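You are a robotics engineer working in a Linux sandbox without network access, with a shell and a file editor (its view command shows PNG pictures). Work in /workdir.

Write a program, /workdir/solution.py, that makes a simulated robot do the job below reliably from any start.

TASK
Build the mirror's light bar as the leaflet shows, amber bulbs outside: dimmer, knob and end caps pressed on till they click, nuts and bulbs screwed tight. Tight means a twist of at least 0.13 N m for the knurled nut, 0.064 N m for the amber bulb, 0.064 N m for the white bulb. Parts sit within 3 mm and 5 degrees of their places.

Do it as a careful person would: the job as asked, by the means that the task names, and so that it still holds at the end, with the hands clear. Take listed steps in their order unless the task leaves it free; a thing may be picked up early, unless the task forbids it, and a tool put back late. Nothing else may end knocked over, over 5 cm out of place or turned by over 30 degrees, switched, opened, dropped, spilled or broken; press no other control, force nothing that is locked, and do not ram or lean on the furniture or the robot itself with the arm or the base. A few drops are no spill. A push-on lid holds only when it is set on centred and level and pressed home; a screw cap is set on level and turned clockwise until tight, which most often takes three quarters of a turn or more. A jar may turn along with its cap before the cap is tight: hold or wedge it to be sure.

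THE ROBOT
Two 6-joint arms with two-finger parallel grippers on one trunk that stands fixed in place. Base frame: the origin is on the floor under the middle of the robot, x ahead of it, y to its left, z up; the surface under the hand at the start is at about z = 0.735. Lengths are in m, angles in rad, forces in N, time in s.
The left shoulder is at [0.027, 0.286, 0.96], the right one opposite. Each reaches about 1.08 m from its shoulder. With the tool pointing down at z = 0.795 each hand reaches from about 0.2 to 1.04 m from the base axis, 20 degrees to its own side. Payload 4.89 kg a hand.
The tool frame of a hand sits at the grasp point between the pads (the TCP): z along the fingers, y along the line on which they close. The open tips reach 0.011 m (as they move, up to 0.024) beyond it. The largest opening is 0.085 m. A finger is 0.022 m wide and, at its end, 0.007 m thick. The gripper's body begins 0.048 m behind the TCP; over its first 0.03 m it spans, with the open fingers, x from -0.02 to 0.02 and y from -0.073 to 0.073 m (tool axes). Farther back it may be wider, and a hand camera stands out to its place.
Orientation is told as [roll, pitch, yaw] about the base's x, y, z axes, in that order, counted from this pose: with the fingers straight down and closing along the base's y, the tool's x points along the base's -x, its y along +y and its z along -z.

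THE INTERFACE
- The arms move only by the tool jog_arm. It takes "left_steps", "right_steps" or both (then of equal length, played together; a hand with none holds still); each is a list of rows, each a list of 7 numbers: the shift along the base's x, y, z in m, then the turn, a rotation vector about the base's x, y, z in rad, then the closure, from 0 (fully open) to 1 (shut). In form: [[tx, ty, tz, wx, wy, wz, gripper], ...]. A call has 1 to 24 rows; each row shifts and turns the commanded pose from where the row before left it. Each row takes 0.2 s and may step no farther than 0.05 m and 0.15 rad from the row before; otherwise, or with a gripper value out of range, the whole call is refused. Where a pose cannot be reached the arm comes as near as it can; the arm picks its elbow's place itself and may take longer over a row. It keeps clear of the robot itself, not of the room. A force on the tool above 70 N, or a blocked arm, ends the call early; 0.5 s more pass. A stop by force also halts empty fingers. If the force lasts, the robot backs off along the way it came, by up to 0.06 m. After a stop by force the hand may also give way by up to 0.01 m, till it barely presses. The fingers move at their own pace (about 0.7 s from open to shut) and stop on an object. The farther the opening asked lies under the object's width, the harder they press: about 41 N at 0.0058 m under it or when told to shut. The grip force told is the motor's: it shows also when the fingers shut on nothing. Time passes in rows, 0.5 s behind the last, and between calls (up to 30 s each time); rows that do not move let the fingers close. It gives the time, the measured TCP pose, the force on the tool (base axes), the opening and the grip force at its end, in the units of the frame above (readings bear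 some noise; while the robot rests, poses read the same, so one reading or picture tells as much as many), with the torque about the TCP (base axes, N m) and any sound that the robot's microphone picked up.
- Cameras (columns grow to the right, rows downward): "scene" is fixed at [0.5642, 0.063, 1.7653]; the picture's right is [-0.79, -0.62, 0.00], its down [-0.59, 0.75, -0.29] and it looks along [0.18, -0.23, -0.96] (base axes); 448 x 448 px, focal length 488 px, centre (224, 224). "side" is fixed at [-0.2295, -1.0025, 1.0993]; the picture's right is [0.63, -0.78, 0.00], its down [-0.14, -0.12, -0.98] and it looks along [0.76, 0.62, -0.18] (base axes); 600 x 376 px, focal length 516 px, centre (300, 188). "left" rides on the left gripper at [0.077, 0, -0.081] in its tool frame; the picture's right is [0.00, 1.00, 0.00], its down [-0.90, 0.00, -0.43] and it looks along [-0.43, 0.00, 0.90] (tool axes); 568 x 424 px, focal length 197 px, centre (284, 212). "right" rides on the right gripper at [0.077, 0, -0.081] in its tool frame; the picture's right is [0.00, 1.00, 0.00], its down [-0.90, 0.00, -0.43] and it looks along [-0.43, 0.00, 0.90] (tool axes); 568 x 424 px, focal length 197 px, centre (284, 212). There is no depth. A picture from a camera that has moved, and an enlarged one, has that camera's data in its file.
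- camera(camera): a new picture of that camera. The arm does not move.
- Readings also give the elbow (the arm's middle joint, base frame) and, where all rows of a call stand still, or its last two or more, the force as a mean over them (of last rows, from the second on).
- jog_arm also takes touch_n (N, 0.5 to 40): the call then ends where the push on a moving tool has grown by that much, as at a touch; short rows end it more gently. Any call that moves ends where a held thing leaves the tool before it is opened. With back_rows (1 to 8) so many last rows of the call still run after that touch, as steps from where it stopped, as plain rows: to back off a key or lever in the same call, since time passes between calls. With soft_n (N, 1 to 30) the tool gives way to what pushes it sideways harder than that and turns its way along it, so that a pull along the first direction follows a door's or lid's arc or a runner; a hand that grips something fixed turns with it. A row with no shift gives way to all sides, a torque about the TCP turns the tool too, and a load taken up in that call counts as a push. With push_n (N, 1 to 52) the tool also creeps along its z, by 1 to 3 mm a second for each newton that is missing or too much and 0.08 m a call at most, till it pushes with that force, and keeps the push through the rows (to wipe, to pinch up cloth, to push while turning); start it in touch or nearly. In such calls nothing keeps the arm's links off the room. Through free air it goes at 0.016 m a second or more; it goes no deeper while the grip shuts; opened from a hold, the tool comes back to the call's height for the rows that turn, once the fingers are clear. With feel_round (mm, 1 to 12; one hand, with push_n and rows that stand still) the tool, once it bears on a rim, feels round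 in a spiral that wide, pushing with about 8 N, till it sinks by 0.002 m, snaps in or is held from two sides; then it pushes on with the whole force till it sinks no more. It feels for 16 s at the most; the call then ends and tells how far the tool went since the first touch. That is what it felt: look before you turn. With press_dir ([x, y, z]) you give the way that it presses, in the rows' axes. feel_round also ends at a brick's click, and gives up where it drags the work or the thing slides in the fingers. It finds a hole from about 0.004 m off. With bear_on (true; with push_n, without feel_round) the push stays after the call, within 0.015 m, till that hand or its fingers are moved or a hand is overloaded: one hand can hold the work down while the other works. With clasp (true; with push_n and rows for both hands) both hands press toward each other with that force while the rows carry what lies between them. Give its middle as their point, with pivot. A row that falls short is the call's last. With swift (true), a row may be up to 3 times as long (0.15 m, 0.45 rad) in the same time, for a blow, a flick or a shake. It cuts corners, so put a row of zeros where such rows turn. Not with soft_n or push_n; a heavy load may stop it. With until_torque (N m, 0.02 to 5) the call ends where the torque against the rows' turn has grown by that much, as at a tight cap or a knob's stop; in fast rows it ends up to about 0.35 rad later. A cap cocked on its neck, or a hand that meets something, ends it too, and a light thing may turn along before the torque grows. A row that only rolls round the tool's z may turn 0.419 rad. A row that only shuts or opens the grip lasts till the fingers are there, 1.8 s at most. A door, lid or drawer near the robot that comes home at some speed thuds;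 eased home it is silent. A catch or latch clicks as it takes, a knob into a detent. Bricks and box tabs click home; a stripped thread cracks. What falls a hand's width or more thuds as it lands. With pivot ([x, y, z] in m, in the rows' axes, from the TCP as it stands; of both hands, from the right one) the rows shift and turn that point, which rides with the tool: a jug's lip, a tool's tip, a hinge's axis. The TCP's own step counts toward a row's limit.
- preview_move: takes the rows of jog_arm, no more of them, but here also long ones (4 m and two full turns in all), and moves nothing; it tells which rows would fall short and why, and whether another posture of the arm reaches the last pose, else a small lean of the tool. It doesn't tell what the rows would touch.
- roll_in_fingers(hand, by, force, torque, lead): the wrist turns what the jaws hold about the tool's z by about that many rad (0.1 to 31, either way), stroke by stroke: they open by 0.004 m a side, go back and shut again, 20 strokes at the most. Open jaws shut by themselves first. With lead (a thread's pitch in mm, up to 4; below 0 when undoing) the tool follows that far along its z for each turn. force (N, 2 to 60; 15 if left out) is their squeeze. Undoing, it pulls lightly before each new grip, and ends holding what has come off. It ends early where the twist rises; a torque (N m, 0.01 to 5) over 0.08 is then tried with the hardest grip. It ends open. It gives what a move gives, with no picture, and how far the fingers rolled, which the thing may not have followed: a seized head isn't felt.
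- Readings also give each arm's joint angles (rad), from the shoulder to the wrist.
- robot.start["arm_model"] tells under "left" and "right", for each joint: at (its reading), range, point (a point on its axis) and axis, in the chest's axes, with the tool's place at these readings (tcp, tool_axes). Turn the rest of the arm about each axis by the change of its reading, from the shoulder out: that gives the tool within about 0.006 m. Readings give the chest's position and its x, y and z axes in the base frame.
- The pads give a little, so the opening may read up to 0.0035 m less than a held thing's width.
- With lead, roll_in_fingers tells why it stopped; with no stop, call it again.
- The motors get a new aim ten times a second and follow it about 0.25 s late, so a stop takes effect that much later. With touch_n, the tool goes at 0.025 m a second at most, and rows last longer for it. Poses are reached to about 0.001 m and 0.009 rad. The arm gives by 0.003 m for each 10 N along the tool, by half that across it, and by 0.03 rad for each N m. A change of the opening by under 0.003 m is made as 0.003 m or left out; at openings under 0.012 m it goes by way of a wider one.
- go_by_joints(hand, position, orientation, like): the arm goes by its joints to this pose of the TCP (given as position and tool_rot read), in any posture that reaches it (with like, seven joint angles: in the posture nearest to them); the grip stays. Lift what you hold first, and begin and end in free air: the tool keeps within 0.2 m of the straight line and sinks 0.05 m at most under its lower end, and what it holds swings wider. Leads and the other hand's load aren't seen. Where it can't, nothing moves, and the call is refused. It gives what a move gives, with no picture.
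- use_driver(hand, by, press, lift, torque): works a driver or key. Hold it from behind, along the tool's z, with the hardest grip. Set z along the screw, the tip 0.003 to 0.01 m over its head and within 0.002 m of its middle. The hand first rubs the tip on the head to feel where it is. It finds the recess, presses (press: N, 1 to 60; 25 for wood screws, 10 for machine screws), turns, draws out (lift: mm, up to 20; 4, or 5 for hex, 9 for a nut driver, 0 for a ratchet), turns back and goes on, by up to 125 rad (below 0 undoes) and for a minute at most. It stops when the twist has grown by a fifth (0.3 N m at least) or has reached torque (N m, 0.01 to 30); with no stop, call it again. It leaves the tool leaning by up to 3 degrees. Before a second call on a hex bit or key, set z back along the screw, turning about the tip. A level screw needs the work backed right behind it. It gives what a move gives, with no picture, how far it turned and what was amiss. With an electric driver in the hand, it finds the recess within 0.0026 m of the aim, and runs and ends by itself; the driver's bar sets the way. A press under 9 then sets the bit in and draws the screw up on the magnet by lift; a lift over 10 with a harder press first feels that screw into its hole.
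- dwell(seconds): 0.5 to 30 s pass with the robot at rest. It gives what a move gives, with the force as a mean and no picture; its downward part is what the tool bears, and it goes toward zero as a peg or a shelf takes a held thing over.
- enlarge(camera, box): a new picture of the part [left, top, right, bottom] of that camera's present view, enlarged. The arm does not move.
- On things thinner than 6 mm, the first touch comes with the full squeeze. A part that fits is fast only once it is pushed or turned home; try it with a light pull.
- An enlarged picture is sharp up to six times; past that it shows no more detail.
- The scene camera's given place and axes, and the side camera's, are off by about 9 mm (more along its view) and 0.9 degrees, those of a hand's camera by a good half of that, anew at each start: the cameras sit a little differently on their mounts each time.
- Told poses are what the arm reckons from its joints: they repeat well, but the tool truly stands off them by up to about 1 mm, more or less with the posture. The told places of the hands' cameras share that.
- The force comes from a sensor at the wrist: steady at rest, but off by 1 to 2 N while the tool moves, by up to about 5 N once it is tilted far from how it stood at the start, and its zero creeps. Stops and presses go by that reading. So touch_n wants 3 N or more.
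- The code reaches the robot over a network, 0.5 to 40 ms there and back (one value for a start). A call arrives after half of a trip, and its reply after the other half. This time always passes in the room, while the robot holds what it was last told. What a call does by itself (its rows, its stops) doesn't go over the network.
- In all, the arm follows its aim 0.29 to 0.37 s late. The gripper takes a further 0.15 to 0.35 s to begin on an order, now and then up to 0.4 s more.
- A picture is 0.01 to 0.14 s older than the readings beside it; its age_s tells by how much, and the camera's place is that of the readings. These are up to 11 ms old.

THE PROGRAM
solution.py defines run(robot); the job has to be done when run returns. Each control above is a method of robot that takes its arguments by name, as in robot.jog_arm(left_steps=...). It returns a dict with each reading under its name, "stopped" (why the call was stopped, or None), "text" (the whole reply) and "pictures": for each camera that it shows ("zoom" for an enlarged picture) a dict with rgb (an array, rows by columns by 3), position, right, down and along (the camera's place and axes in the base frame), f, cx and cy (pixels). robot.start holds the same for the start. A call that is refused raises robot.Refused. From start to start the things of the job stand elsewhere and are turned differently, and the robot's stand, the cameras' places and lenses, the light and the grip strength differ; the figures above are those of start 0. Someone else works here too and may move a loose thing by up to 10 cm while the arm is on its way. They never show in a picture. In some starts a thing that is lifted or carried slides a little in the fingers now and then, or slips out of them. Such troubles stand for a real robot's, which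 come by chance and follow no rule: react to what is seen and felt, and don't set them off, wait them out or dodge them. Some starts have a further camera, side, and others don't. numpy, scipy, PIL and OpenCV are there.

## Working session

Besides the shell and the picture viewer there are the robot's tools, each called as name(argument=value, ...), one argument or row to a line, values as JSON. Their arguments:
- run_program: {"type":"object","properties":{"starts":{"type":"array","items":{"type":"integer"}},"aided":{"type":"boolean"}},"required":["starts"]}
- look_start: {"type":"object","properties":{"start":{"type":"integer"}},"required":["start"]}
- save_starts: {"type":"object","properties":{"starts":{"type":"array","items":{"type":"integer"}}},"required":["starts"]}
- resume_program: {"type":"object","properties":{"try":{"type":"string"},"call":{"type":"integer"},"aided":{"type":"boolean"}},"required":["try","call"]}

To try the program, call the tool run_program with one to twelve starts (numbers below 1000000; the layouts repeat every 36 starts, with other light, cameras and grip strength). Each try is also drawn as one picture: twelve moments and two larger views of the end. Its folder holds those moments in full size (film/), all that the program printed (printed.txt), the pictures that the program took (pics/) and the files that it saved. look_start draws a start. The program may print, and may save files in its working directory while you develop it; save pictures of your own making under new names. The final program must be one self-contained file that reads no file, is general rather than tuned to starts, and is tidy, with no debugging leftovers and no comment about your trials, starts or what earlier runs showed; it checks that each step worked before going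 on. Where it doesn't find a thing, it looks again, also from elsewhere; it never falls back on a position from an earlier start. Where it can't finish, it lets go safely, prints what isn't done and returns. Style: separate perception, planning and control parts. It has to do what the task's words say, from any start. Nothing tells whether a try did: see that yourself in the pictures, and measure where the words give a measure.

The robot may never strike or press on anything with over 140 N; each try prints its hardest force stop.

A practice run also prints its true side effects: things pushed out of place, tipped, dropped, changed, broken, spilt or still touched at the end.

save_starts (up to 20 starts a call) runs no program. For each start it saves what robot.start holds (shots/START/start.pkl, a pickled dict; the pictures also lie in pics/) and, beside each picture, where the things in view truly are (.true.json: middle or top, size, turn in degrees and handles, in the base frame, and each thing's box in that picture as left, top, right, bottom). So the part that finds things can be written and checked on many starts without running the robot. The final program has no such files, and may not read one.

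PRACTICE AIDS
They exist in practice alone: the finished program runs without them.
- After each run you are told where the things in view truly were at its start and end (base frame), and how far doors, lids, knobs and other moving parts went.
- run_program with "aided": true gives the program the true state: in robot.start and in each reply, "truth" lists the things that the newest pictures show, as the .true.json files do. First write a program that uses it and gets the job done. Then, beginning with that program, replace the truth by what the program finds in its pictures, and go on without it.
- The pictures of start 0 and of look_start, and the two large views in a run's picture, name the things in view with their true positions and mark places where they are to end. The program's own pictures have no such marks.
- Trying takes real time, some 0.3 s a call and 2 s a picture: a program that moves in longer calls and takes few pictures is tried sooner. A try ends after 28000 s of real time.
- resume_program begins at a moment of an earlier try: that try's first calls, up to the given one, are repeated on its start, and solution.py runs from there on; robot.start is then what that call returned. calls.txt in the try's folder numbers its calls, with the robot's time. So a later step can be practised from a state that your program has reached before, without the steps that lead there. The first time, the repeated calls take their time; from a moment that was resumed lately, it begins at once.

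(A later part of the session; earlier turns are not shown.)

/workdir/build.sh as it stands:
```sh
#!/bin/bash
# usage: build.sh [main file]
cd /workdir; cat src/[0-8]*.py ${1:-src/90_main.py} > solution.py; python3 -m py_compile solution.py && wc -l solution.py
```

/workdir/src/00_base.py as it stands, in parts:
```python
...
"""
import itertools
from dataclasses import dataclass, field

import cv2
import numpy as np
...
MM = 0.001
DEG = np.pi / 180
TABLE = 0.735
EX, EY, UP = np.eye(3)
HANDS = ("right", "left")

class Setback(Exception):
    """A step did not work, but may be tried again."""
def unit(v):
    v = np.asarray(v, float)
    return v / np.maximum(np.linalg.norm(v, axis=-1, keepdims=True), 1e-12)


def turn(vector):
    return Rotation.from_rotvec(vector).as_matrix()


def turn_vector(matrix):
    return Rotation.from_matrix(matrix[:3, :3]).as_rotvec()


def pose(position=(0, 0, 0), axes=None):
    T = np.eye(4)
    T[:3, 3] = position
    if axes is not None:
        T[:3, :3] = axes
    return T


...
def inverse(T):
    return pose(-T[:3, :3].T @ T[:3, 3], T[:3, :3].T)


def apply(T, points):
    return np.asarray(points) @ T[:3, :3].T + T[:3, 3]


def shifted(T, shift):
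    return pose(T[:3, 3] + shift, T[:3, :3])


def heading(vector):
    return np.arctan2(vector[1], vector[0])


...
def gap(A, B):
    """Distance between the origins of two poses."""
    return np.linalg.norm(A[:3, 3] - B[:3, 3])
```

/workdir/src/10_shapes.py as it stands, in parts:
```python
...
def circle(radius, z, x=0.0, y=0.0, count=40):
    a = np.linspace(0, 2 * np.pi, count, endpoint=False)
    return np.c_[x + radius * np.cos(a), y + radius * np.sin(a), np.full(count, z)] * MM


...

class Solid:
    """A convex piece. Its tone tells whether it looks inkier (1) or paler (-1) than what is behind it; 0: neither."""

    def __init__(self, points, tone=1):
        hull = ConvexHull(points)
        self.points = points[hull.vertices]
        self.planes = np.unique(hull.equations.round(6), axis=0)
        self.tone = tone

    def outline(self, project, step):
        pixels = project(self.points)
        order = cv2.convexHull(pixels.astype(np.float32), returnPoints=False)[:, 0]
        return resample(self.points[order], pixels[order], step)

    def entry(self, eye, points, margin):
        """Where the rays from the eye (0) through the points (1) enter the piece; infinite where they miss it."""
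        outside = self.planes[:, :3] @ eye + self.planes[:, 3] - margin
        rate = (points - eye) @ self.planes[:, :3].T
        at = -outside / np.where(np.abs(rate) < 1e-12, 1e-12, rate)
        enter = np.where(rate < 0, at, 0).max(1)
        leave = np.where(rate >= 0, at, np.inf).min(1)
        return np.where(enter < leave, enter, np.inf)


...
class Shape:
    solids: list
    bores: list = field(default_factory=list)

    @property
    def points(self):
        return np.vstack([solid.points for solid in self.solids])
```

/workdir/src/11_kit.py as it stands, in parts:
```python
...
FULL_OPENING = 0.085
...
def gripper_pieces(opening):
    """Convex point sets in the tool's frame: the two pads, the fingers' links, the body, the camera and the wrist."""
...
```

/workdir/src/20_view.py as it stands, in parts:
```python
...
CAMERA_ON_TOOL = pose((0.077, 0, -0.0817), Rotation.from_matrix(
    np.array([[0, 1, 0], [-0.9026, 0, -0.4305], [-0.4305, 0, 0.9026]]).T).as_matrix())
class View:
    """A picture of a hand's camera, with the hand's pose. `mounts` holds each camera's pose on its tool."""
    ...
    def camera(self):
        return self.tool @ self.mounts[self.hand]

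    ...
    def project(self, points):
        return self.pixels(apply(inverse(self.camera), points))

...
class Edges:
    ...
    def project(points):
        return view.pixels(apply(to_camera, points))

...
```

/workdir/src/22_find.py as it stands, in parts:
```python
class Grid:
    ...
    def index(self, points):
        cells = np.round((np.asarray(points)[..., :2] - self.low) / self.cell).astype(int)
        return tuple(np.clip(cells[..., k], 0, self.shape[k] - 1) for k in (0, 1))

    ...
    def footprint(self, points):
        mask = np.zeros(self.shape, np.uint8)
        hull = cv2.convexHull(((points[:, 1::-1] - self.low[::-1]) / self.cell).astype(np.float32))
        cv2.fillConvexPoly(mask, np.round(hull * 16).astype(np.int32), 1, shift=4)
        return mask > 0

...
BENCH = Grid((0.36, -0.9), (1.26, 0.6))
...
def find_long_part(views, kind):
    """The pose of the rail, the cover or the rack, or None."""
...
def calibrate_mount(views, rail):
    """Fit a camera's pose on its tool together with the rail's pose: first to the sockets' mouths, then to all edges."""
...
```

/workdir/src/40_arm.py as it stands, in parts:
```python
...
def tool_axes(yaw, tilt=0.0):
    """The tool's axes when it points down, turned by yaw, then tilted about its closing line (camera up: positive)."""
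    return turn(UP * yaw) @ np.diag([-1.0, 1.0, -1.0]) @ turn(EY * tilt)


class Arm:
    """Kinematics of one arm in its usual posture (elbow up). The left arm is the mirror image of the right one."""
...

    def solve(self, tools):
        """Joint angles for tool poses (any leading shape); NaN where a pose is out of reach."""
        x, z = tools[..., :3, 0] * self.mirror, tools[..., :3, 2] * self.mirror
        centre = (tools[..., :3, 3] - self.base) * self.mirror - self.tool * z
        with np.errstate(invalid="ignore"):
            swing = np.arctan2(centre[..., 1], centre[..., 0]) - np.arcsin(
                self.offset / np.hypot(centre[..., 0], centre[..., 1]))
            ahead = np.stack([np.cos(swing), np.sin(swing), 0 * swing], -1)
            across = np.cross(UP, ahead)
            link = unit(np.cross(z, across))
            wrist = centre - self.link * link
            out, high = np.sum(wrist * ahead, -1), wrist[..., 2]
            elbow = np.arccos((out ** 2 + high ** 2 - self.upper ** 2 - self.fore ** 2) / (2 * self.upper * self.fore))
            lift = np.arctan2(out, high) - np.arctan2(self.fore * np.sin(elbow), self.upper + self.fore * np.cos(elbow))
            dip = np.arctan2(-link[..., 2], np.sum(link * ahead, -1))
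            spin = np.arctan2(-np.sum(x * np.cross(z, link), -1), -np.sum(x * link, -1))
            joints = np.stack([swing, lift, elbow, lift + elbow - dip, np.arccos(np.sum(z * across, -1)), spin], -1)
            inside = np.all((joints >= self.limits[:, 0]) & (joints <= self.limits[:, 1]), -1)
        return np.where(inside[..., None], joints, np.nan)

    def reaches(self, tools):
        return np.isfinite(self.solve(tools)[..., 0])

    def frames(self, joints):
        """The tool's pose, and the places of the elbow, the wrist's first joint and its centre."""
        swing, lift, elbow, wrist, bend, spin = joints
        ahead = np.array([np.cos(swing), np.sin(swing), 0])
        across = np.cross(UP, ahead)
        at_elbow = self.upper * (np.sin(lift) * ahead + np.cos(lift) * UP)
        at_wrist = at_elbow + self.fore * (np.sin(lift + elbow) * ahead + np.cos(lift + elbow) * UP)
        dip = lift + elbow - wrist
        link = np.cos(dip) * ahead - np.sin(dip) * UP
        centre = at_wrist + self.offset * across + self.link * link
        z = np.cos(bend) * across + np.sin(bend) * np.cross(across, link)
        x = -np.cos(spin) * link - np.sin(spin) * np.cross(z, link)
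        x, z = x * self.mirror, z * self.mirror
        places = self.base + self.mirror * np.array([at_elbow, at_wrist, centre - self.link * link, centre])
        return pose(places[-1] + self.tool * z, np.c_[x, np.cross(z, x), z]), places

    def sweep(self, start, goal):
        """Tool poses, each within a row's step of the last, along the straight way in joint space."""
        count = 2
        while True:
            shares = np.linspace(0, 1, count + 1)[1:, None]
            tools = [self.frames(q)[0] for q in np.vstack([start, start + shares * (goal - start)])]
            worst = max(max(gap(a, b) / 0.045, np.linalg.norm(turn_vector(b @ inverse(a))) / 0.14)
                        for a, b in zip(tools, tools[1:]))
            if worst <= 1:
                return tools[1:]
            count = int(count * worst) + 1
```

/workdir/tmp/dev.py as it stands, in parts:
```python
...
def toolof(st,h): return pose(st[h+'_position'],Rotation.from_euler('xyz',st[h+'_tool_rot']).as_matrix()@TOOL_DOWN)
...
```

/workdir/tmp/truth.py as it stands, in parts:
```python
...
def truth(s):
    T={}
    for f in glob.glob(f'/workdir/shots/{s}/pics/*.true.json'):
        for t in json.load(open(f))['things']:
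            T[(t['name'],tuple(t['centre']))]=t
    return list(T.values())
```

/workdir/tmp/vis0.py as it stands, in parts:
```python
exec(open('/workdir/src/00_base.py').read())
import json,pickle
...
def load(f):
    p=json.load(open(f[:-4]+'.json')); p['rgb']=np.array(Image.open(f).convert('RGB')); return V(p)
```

View /workdir/tmp/g1.png

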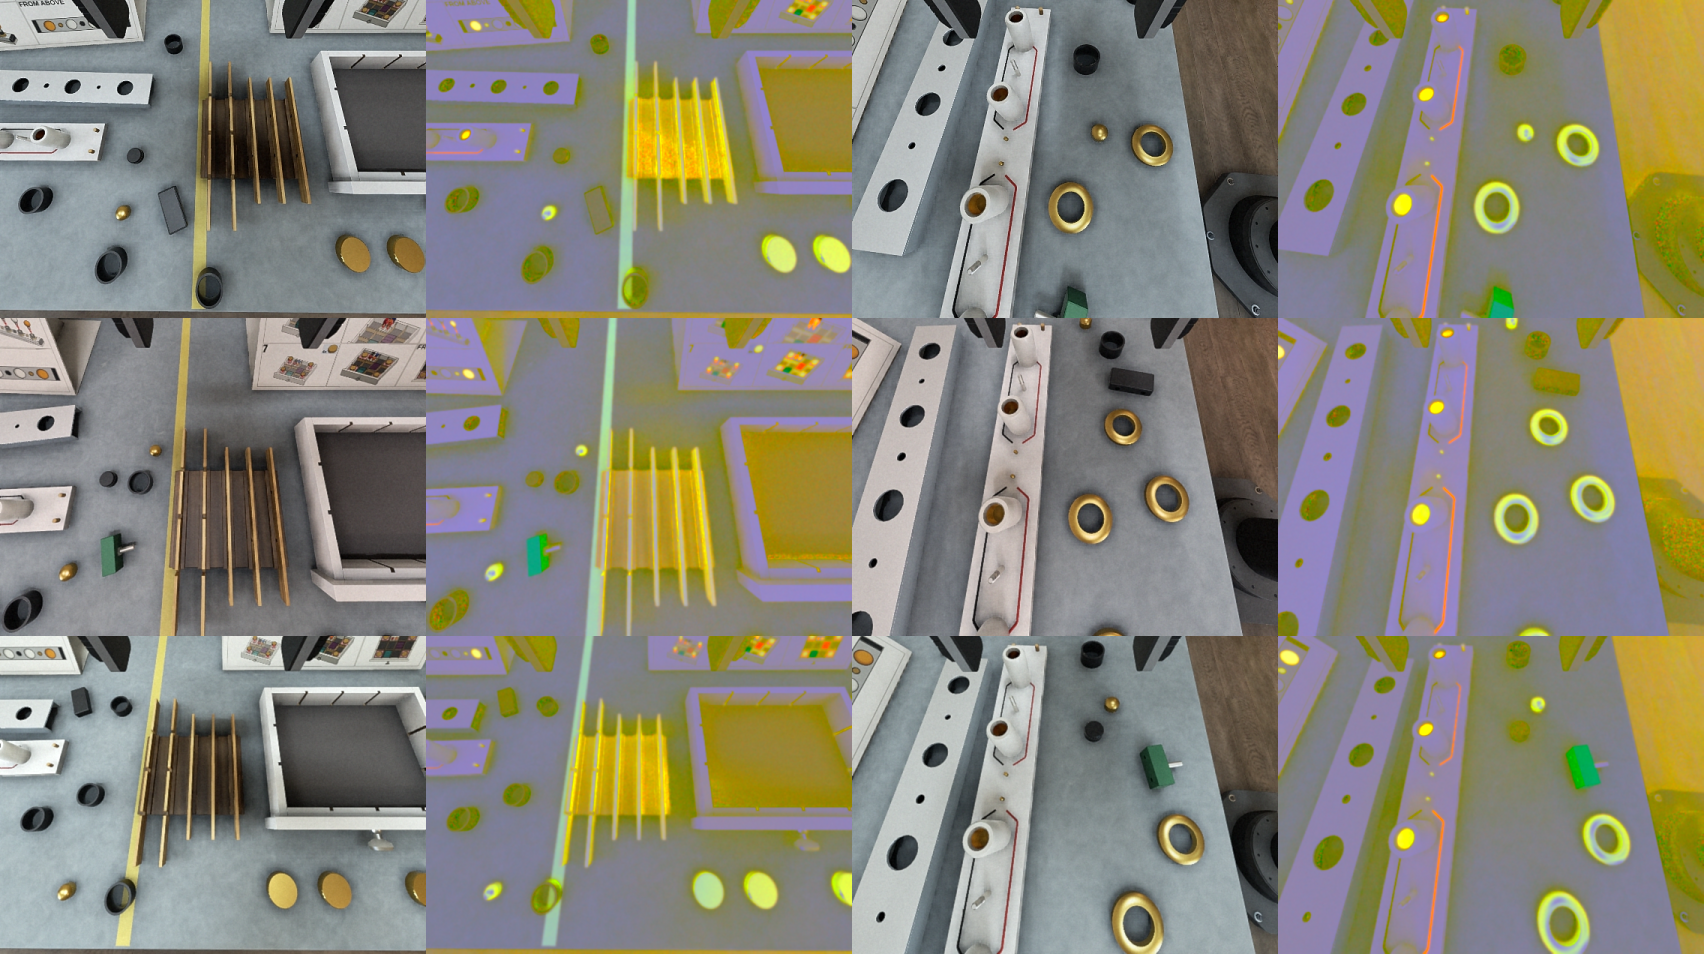

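```bash
cd /workdir && python3 - <<'EOF'
s=open('src/00_base.py').read()
s=s.replace('from dataclasses import dataclass, field\n','from dataclasses import dataclass, field\nfrom functools import cached_property, lru_cache\n')
s=s.replace('''def shifted(T, shift):
    return pose(T[:3, 3] + shift, T[:3, :3])
''','''def shifted(T, shift):
    """A pose, or a stack of poses, moved without turning."""
    T = np.array(T)
    T[..., :3, 3] += shift
    return T
''')
s=s.replace('''def apply(T, points):
    return np.asarray(points) @ T[:3, :3].T + T[:3, 3]
''','''def apply(T, points):
    """Points moved by a pose; with a stack of poses, one set of points for each."""
    return np.asarray(points) @ T[..., :3, :3].swapaxes(-1, -2) + (T[:3, 3] if T.ndim == 2 else T[..., None, :3, 3])
''')
s+='''

def ramp(value, low, high):
    return np.clip((value - low) / (high - low), 0, 1)
'''
open('src/00_base.py','w').write(s)

s=open('src/10_shapes.py').read()
s=s.replace('''class Solid:
''','''def skin(points, spacing):
    """Points about `spacing` apart all over the surface of a convex piece, its corners among them."""
    hull = ConvexHull(points)
    cloud = [points[hull.vertices]]
    for triangle in points[hull.simplices]:
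        n = int(np.linalg.norm(triangle - np.roll(triangle, 1, 0), axis=1).max() / spacing * 2) + 1
        cloud.append(np.array([(i, j, n - i - j) for i in range(n + 1) for j in range(n + 1 - i)]) @ triangle / n)
    cloud = np.vstack(cloud)
    return cloud[np.unique(np.round(cloud / spacing), axis=0, return_index=True)[1]]


class Solid:
''')
s=s.replace('''    def outline(self, project, step):
        pixels = project(self.points)
''','''    def moved(self, T, tone=None):
        other = copy.copy(self)
        other.points, other.planes = apply(T, self.points), self.planes @ inverse(T)
        other.tone = self.tone if tone is None else tone
        return other

    def top(self, xy):
        """The height of the upper surface over some places within its footprint."""
        roof = self.planes[self.planes[:, 2] > 0.05]
        return (-(xy @ roof[:, :2].T + roof[:, 3]) / roof[:, 2]).min(1)

    def outline(self, project, step):
        pixels = project(self.points)
''')
s=s.replace('''    @property
    def points(self):
        return np.vstack([solid.points for solid in self.solids])
''','''    @cached_property
    def points(self):
        return np.vstack([solid.points for solid in self.solids])

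    @cached_property
    def skin(self):
        return np.vstack([skin(solid.points, 0.008) for solid in self.solids])

    def at(self, T, tone=None):
        """The solids of the shape at a pose."""
        return [solid.moved(T, tone) for solid in self.solids]
''')
open('src/10_shapes.py','w').write(s)
s=open('src/00_base.py').read()
s=s.replace('import itertools\n','import copy\nimport itertools\n')
open('src/00_base.py','w').write(s)

s=open('src/11_kit.py').read()
s+='''

@lru_cache(maxsize=None)
def gripper_skin(opening):
    pieces = gripper_pieces(opening)
    return np.vstack([skin(points, spacing * MM) for points, spacing in zip(pieces, [5] * 2 + [10] * 4 + [14] * 5)])
'''
open('src/11_kit.py','w').write(s)

s=open('src/40_arm.py').read()
old=s[s.index('    def solve'):s.index('            wrist = centre - self.link * link')]
new='''    def wrist(self, tools):
        """For tool poses of any leading shape: the wrist's centre, the base's angle and the axes of the wrist's links."""
        z = tools[..., :3, 2] * self.mirror
        centre = (tools[..., :3, 3] - self.base) * self.mirror - self.tool * z
        swing = np.arctan2(centre[..., 1], centre[..., 0]) - np.arcsin(
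            np.minimum(self.offset / np.hypot(centre[..., 0], centre[..., 1]), 1))
        across = np.stack([-np.sin(swing), np.cos(swing), 0 * swing], -1)
        return centre, swing, across, unit(np.cross(z, across))

    def wrist_skin(self, tools):
        """Points on the underside of the wrist's links."""
        centre, _, across, link = self.wrist(tools)
        middles = np.stack([centre - a * self.link * link - b * self.offset * across
                            for a, b in ((0, 0), (0.5, 0), (1, 0), (1, 0.5), (1, 1))], -2)
        around = 0.055 * unit(np.vstack([circle(1, 0, count=4), circle(1, -1, count=4), -UP]))
        return ((self.base + self.mirror * middles)[..., None, :] + around).reshape(*tools.shape[:-2], -1, 3)

    def solve(self, tools):
        """Joint angles for tool poses of any leading shape; NaN where a pose is out of reach."""
        x, z = tools[..., :3, 0] * self.mirror, tools[..., :3, 2] * self.mirror
        centre, swing, across, link = self.wrist(tools)
        with np.errstate(invalid="ignore"):
            ahead = np.cross(across, UP)
'''
s=s.replace(old,new)
s=s.replace('''    def frames(self, joints):
        """The tool's pose, and the places of the elbow, the wrist's first joint and its centre."""
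''','''    def forward(self, joints):
        """The tool's pose at some joint angles."""
''')
s=s.replace('''        places = self.base + self.mirror * np.array([at_elbow, at_wrist, centre - self.link * link, centre])
        return pose(places[-1] + self.tool * z, np.c_[x, np.cross(z, x), z]), places
''','''        return pose(self.base + self.mirror * centre + self.tool * z, np.c_[x, np.cross(z, x), z])
''')
s=s.replace('self.frames(q)[0]','self.forward(q)')
open('src/40_arm.py','w').write(s)
EOF
cat > src/42_space.py <<'EOF'


class Space:
    """How far any point is from the bench and from what stands on it, given a map of heights."""
    LEVELS = np.r_[np.arange(0, 48, 2), np.arange(48, 80, 4), np.arange(80, 140, 10), np.arange(140, 361, 20)] * MM

    def __init__(self, heights):
        self.heights = heights
        layers = [np.full(BENCH.shape, 0.3, np.float32)]
        for level, rise in zip(self.LEVELS, np.diff(self.LEVELS, prepend=-0.002)):
            beside = cv2.distanceTransform((heights <= max(level - rise / 2, 0)).astype(np.uint8), cv2.DIST_L2, 5)
            layers.append(np.minimum((beside - 0.5) * BENCH.cell, layers[-1] + rise, dtype=np.float32))
        self.layers = np.stack(layers[1:], -1)

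    def distance(self, points, bench_weight=1.0):
        """The distance from the bench itself counts `bench_weight` times: it is known best."""
        z = points[..., 2] - TABLE
        level = np.interp(z, self.LEVELS, np.arange(len(self.LEVELS)))
        below = np.minimum(level.astype(int), len(self.LEVELS) - 2)
        i, j = BENCH.index(points)
        low, high = self.layers[i, j, below], self.layers[i, j, below + 1]
        return np.minimum(low + (level - below) * (high - low) + np.maximum(z - self.LEVELS[-1], 0), bench_weight * z)

    def clearance(self, arm, tools, body, bench_weight=1.0):
        """For a stack of tool poses, the least distance of the wrist and of a body (points in the tool's frame)."""
        parts = np.array_split(tools, len(tools) // 200 + 1)
        return np.concatenate([self.distance(np.concatenate([apply(part, body), arm.wrist_skin(part)], 1),
                                             bench_weight).min(1) for part in parts])


def raised(arm, tool, height):
    """A tool pose lifted to a height, and drawn toward the arm's base as far as its reach needs."""
    inward = unit((arm.base - tool[:3, 3]) * (1, 1, 0))
    for drawn in np.arange(0, 0.3, 0.01):
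        lifted = shifted(tool, UP * max(height - tool[2, 3], 0) + drawn * inward)
        if arm.reaches(lifted):
            return lifted
    return tool


def plan_route(arm, space, joints, goal, body):
    """Tool poses along the lowest clear way from some joint angles to a goal; a pose comes twice at each corner."""
    start, end = arm.forward(joints), arm.solve(goal)
    if np.isnan(end[0]):
        raise Setback("a place is out of reach")
    ends = space.clearance(arm, np.array([start, goal]), body)
    routes = []
    for height in min(start[2, 3], goal[2, 3]) + np.array([0, 0.03, 0.06, 0.09, 0.13, 0.18, 0.25, 0.33]):
        corners = [arm.solve(raised(arm, tool, height)) for tool in (start, goal) if tool[2, 3] < height - 0.005]
        corners = [joints] + [q for q in corners if np.isfinite(q[0])] + [end]
        route = [tool for a, b in zip(corners, corners[1:]) for tool in arm.sweep(a, b) + [arm.forward(b)]]
        fine = np.array([tool for a, b in zip(corners, corners[1:]) for tool in arm.sweep(a, b, 0.3)])
        wanted = np.minimum.reduce([np.full(len(fine), 0.022)] + [
            near - 0.003 + 0.3 * np.linalg.norm(fine[:, :2, 3] - tool[:2, 3], axis=1)
            for near, tool in zip(ends, (start, goal))])
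        routes.append(((space.clearance(arm, fine, body) - wanted).min(), route))
        if routes[-1][0] >= 0:
            return route
    spare, route = max(routes, key=lambda r: r[0])
    if spare < -0.015:
        raise Setback("no clear way leads there")
    return route


def viewpoint(arm, space, target, choices, distance):
    """The first clear tool pose in reach, with one of the given axes, whose camera has the target in free view."""
    line = np.array([-np.sin(0.27), 0, np.cos(0.27)])
    inward = unit((arm.base - target) * (1, 1, 0))
    tools = np.array([pose(target + share * distance * inward - axes @ (CAMERA_ON_TOOL[:3, 3] + distance * line), axes)
                      for share in (0, 0.15, 0.3, 0.45, 0.6) for axes in choices])
    seen = np.array([apply(inverse(tool @ CAMERA_ON_TOOL), target) for tool in tools])
    across, down = seen[:, 0] / seen[:, 2], seen[:, 1] / seen[:, 2]
    tools = tools[arm.reaches(tools) & (np.abs(across) < 0.7) & (down > -0.65) & (down < 0.15)]
    tools = tools[space.clearance(arm, tools, gripper_skin(FULL_OPENING)) > 0.015] if len(tools) else tools
    return tools[0] if len(tools) else None
EOF
python3 - <<'EOF'
s=open('/workdir/src/40_arm.py').read()
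s=s.replace('''    def sweep(self, start, goal):
        """Tool poses, each within a row's step of the last, along the straight way in joint space."""''','''    def sweep(self, start, goal, pace=1.0):
        """Tool poses along the straight way in joint space, at most `pace` times a row's step apart."""''')
s=s.replace('''            if worst <= 1:
                return tools[1:]
            count = int(count * worst) + 1''','''            if worst <= pace:
                return tools[1:]
            count = int(count * worst / pace) + 1''')
open('/workdir/src/40_arm.py','w').write(s)
EOF
cat > src/60_hand.py <<'EOF'


# ======================================================================================================================
# CONTROL
# ======================================================================================================================

WIDE_BOX = [95, 36, 473, 318]


class Link:
    """The robot, with its newest readings and what is known of its cameras' mounts."""

    def __init__(self, robot):
        self.robot, self.reply = robot, robot.start
        self.mounts = {name: CAMERA_ON_TOOL for name in HANDS}

    def move(self, control, **arguments):
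        """Work a control. Gives the reason for an early stop, or None."""
        try:
            self.reply = getattr(self.robot, control)(**arguments)
        except self.robot.Refused as refusal:
            raise Setback(f"the robot refused {control}: {refusal}") from None
        return self.reply["stopped"]


class Hand:
    """One arm with its gripper and its camera."""

    def __init__(self, link, name):
        self.link, self.name = link, name
        self.arm = Arm(link.robot.start, name)
        self.side = 1 if name == "left" else -1
        self.asked = FULL_OPENING
        self.load = np.zeros((0, 3))

    def reading(self, what):
        return np.array(self.link.reply[f"{self.name}_{what}"], float)

    @property
    def tool(self):
        return pose(self.reading("position"), Rotation.from_euler("xyz", self.reading("tool_rot")).as_matrix() @ DOWN)

    @property
    def opening(self):
        return float(self.reading("opening"))

    def jog(self, tools, **options):
        """Pass through tool poses, a row for each. Gives the reason for an early stop, or None."""
        path, closure = [self.tool, *tools], float(np.clip(1 - self.asked / FULL_OPENING, 0, 1))
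        rows = [[*map(float, b[:3, 3] - a[:3, 3]), *map(float, turn_vector(b @ inverse(a))), closure]
                for a, b in zip(path, path[1:])]
        for first in range(0, len(rows), 24):
            if stop := self.link.move("jog_arm", **{f"{self.name}_steps": rows[first:first + 24]}, **options):
                return stop
        return None

    def stay(self, rows, **options):
        return self.jog([self.tool] * rows, **options)

    def line(self, goal, step=0.015, **options):
        start = self.tool
        shift, twist = goal[:3, 3] - start[:3, 3], turn_vector(goal @ inverse(start))
        count = int(max(np.linalg.norm(shift) / step, np.linalg.norm(twist) / 0.1)) + 1
        return self.jog([pose(start[:3, 3] + share * shift, turn(share * twist) @ start[:3, :3])
                         for share in np.r_[np.linspace(0, 1, count + 1)[1:], 1]], **options)

    def travel(self, goal, space):
        body = np.vstack([gripper_skin(round(self.opening, 3)), self.load])
        route = plan_route(self.arm, space, np.delete(self.reading("joint angles"), 2), goal, body)
        if stop := self.jog(route + [goal]):
            raise Setback(f"the {self.name} arm was stopped on its way: {stop}")

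    def park(self, space):
        place = pose((0.42, self.side * 0.57, 1.08), DOWN)
        if gap(self.tool, place) > 0.03:
            self.travel(place, space)

    def set_opening(self, opening):
        opening = min(opening, FULL_OPENING)
        if opening != self.asked:
            self.asked = opening
            self.stay(2)

    def look(self, box=WIDE_BOX):
        picture = self.link.robot.enlarge(camera=self.name, box=box)["pictures"]["zoom"]
        return View(picture, self.name, self.tool, self.opening, self.link.mounts)
EOF
sed -i 's/^HANDS = ("right", "left")/DOWN = np.diag([-1.0, 1.0, -1.0])\nHANDS = ("right", "left")/' src/00_base.py
sed -i 's/turn(UP \* yaw) @ np.diag(\[-1.0, 1.0, -1.0\]) @/turn(UP * yaw) @ DOWN @/' src/40_arm.py
cat > tmp/m_collect.py <<'EOF'

import pickle
def run(robot):
    link=Link(robot); H={n:Hand(link,n) for n in HANDS}; D=[]
    space=Space(np.full(BENCH.shape,0.11,np.float32))
    def see(h,T,tag):
        H['left' if h.name=='right' else 'right'].park(space)
        h.travel(T,space); v=h.look(); D.append((tag,v)); return v
    near={'right':[(0.63,-0.55),(0.65,-0.27)],'left':[(0.65,-0.02),(0.63,0.26)]}
    for n in HANDS:
        for xy in near[n]: see(H[n],pose((*xy,1.04),DOWN),'near')
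    rail=find_long_part([v for t,v in D],'rail')
    for n in HANDS[::-1]:
        h=H[n]
        for dy in (0.36,0.12):
            see(h,raised(h.arm,pose((rail[0,3]+0.02,rail[1,3]+h.side*dy,1.04),tool_axes(0,-0.2)),1.04),'far')
        for along,axes in ((0.07,tool_axes(1.5)),(0.1,tool_axes(0)),(0.07,tool_axes(-1.5)),(0.05,turn(-h.side*EX*0.4)@tool_axes(0,-0.2))):
            T=viewpoint(h.arm,space,apply(rail,(h.side*along,0,0.04)),[axes],0.25)
            if T is None: print('none',n,along); continue
            see(h,T,'cal')
        m,rail,fit=calibrate_mount([v for t,v in D if v.hand==n],rail); link.mounts[n]=m
        print(n,round(fit.support,2),fit.count,rail[:2,3].round(4),round(heading(rail[:,0])/DEG,2))
    pickle.dump(dict(mounts=link.mounts,rail=rail,views=[(t,v.hand,v.tool,v.opening,dict(rgb=v.rgb,f=v.f,cx=v.centre[0]+.5,cy=v.centre[1]+.5)) for t,v in D]),open('D.pkl','wb'))
EOF
./build.sh tmp/m_collect.py; python3 - <<'EOF'
exec(open('/workdir/tmp/dev.py').read())
st=pickle.load(open('/workdir/shots/0/start.pkl','rb'))
t0=time.time(); sp=Space(np.full(BENCH.shape,0.11,np.float32)); print(time.time()-t0); print(len(gripper_skin(0.085)),time.time()-t0)
for h in HANDS:
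    a=Arm(st,h); q=np.delete(st[h+'_joint angles'],2); print(a.solve(toolof(st,h))-q)
    r=plan_route(a,sp,q,pose((0.7,0,0.95),tool_axes(1.5)),gripper_skin(0.085)); print(len(r),time.time()-t0)
    print(viewpoint(a,sp,np.array([0.85,-0.2,0.775]),[tool_axes(1.5)],0.25))
for s in range(36):
    tr={t['name']:t for t in truth(s)}; print(s,tr['lamp rail']['centre'][:2],tr['lamp rail']['yaw'],tr['steel cover']['centre'][:2],tr['steel cover']['yaw'],end=' | ')
EOF
```

```text
891 solution.py
0.17264747619628906
1076 0.1932680606842041
[-0.0011  0.0009 -0.0008  0.0001 -0.0002 -0.0011]
12 0.20862865447998047
[[-0.0707 -0.9975  0.      0.8507]
 [-0.9975  0.0707  0.     -0.1897]
 [ 0.      0.     -1.      0.9342]
 [ 0.      0.      0.      1.    ]]
[-0.0007 -0.0004  0.0002 -0.0002 -0.0002 -0.0007]
12 0.22290277481079102
[[-0.0707 -0.9975  0.      0.7622]
 [-0.9975  0.0707  0.     -0.1203]
 [ 0.      0.     -1.      0.9342]
 [ 0.      0.      0.      1.    ]]
0 [0.805, -0.26] -90.0 [0.92, -0.298] -92.0 | 1 [0.805, -0.16] -90.0 [0.9, -0.252] 88.0 | 2 [0.766, -0.17] -86.0 [0.895, -0.151] -92.0 | 3 [0.734, -0.289] -89.0 [0.818, -0.294] -91.0 | 4 [0.705, -0.21] -90.0 [0.819, -0.21] -91.0 | 5 [0.83, -0.265] -90.0 [0.922, -0.217] 89.0 | 6 [0.718, -0.116] -88.0 [0.841, -0.114] -83.0 | 7 [0.756, -0.22] 85.0 [0.885, -0.164] 88.0 | 8 [0.805, -0.21] -90.0 [0.918, -0.201] -88.0 | 9 [0.837, -0.08] -88.0 [0.92, -0.06] -90.0 | 10 [0.827, -0.113] 89.0 [0.96, -0.175] -90.0 | 11 [0.71, -0.285] -89.0 [0.845, -0.253] -90.0 | 12 [0.705, -0.11] -90.0 [0.796, -0.13] -94.0 | 13 [0.806, -0.228] -83.0 [0.911, -0.23] -90.0 | 14 [0.709, -0.053] -89.0 [0.797, -0.083] -89.0 | 15 [0.85, -0.168] -91.0 [1.011, -0.171] -95.0 | 16 [0.855, -0.06] -90.0 [1.041, -0.093] 91.0 | 17 [0.782, -0.269] -86.0 [0.908, -0.252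] -101.0 | 18 [0.808, -0.101] -95.0 [0.916, -0.154] -90.0 | 19 [0.71, -0.125] -86.0 [0.855, -0.133] -87.0 | 20 [0.723, -0.203] -94.0 [0.841, -0.173] -91.0 | 21 [0.836, -0.116] -90.0 [0.928, -0.096] -93.0 | 22 [0.778, -0.077] -94.0 [0.882, -0.074] -91.0 | 23 [0.74, -0.115] -93.0 [0.83, -0.125] 89.0 | 24 [0.729, -0.126] -83.0 [0.878, -0.164] 97.0 | 25 [0.725, -0.03] -89.0 [0.814, -0.051] -91.0 | 26 [0.72, -0.233] -93.0 [0.833, -0.191] -90.0 | 27 [0.735, -0.11] -93.0 [0.828, -0.107] -88.0 | 28 [0.74, -0.205] 89.0 [0.859, -0.178] -96.0 | 29 [0.808, -0.12] -90.0 [0.913, -0.113] -88.0 | 30 [0.708, -0.105] -90.0 [0.823, -0.124] -96.0 | 31 [0.812, -0.261] -91.0 [0.895, -0.216] -92.0 | 32 [0.823, -0.032] -86.0 [0.92, -0.06] -90.0 | 33 [0.765, -0.012] 86.0 [0.891, -0.062] -80.0 | 34 [0.789, -0.288] -91.0 [0.87, -0.26] -90.0 | 35 [0.743, -0.162] -80.0 [0.917, -0.214] -96.0 | 
```

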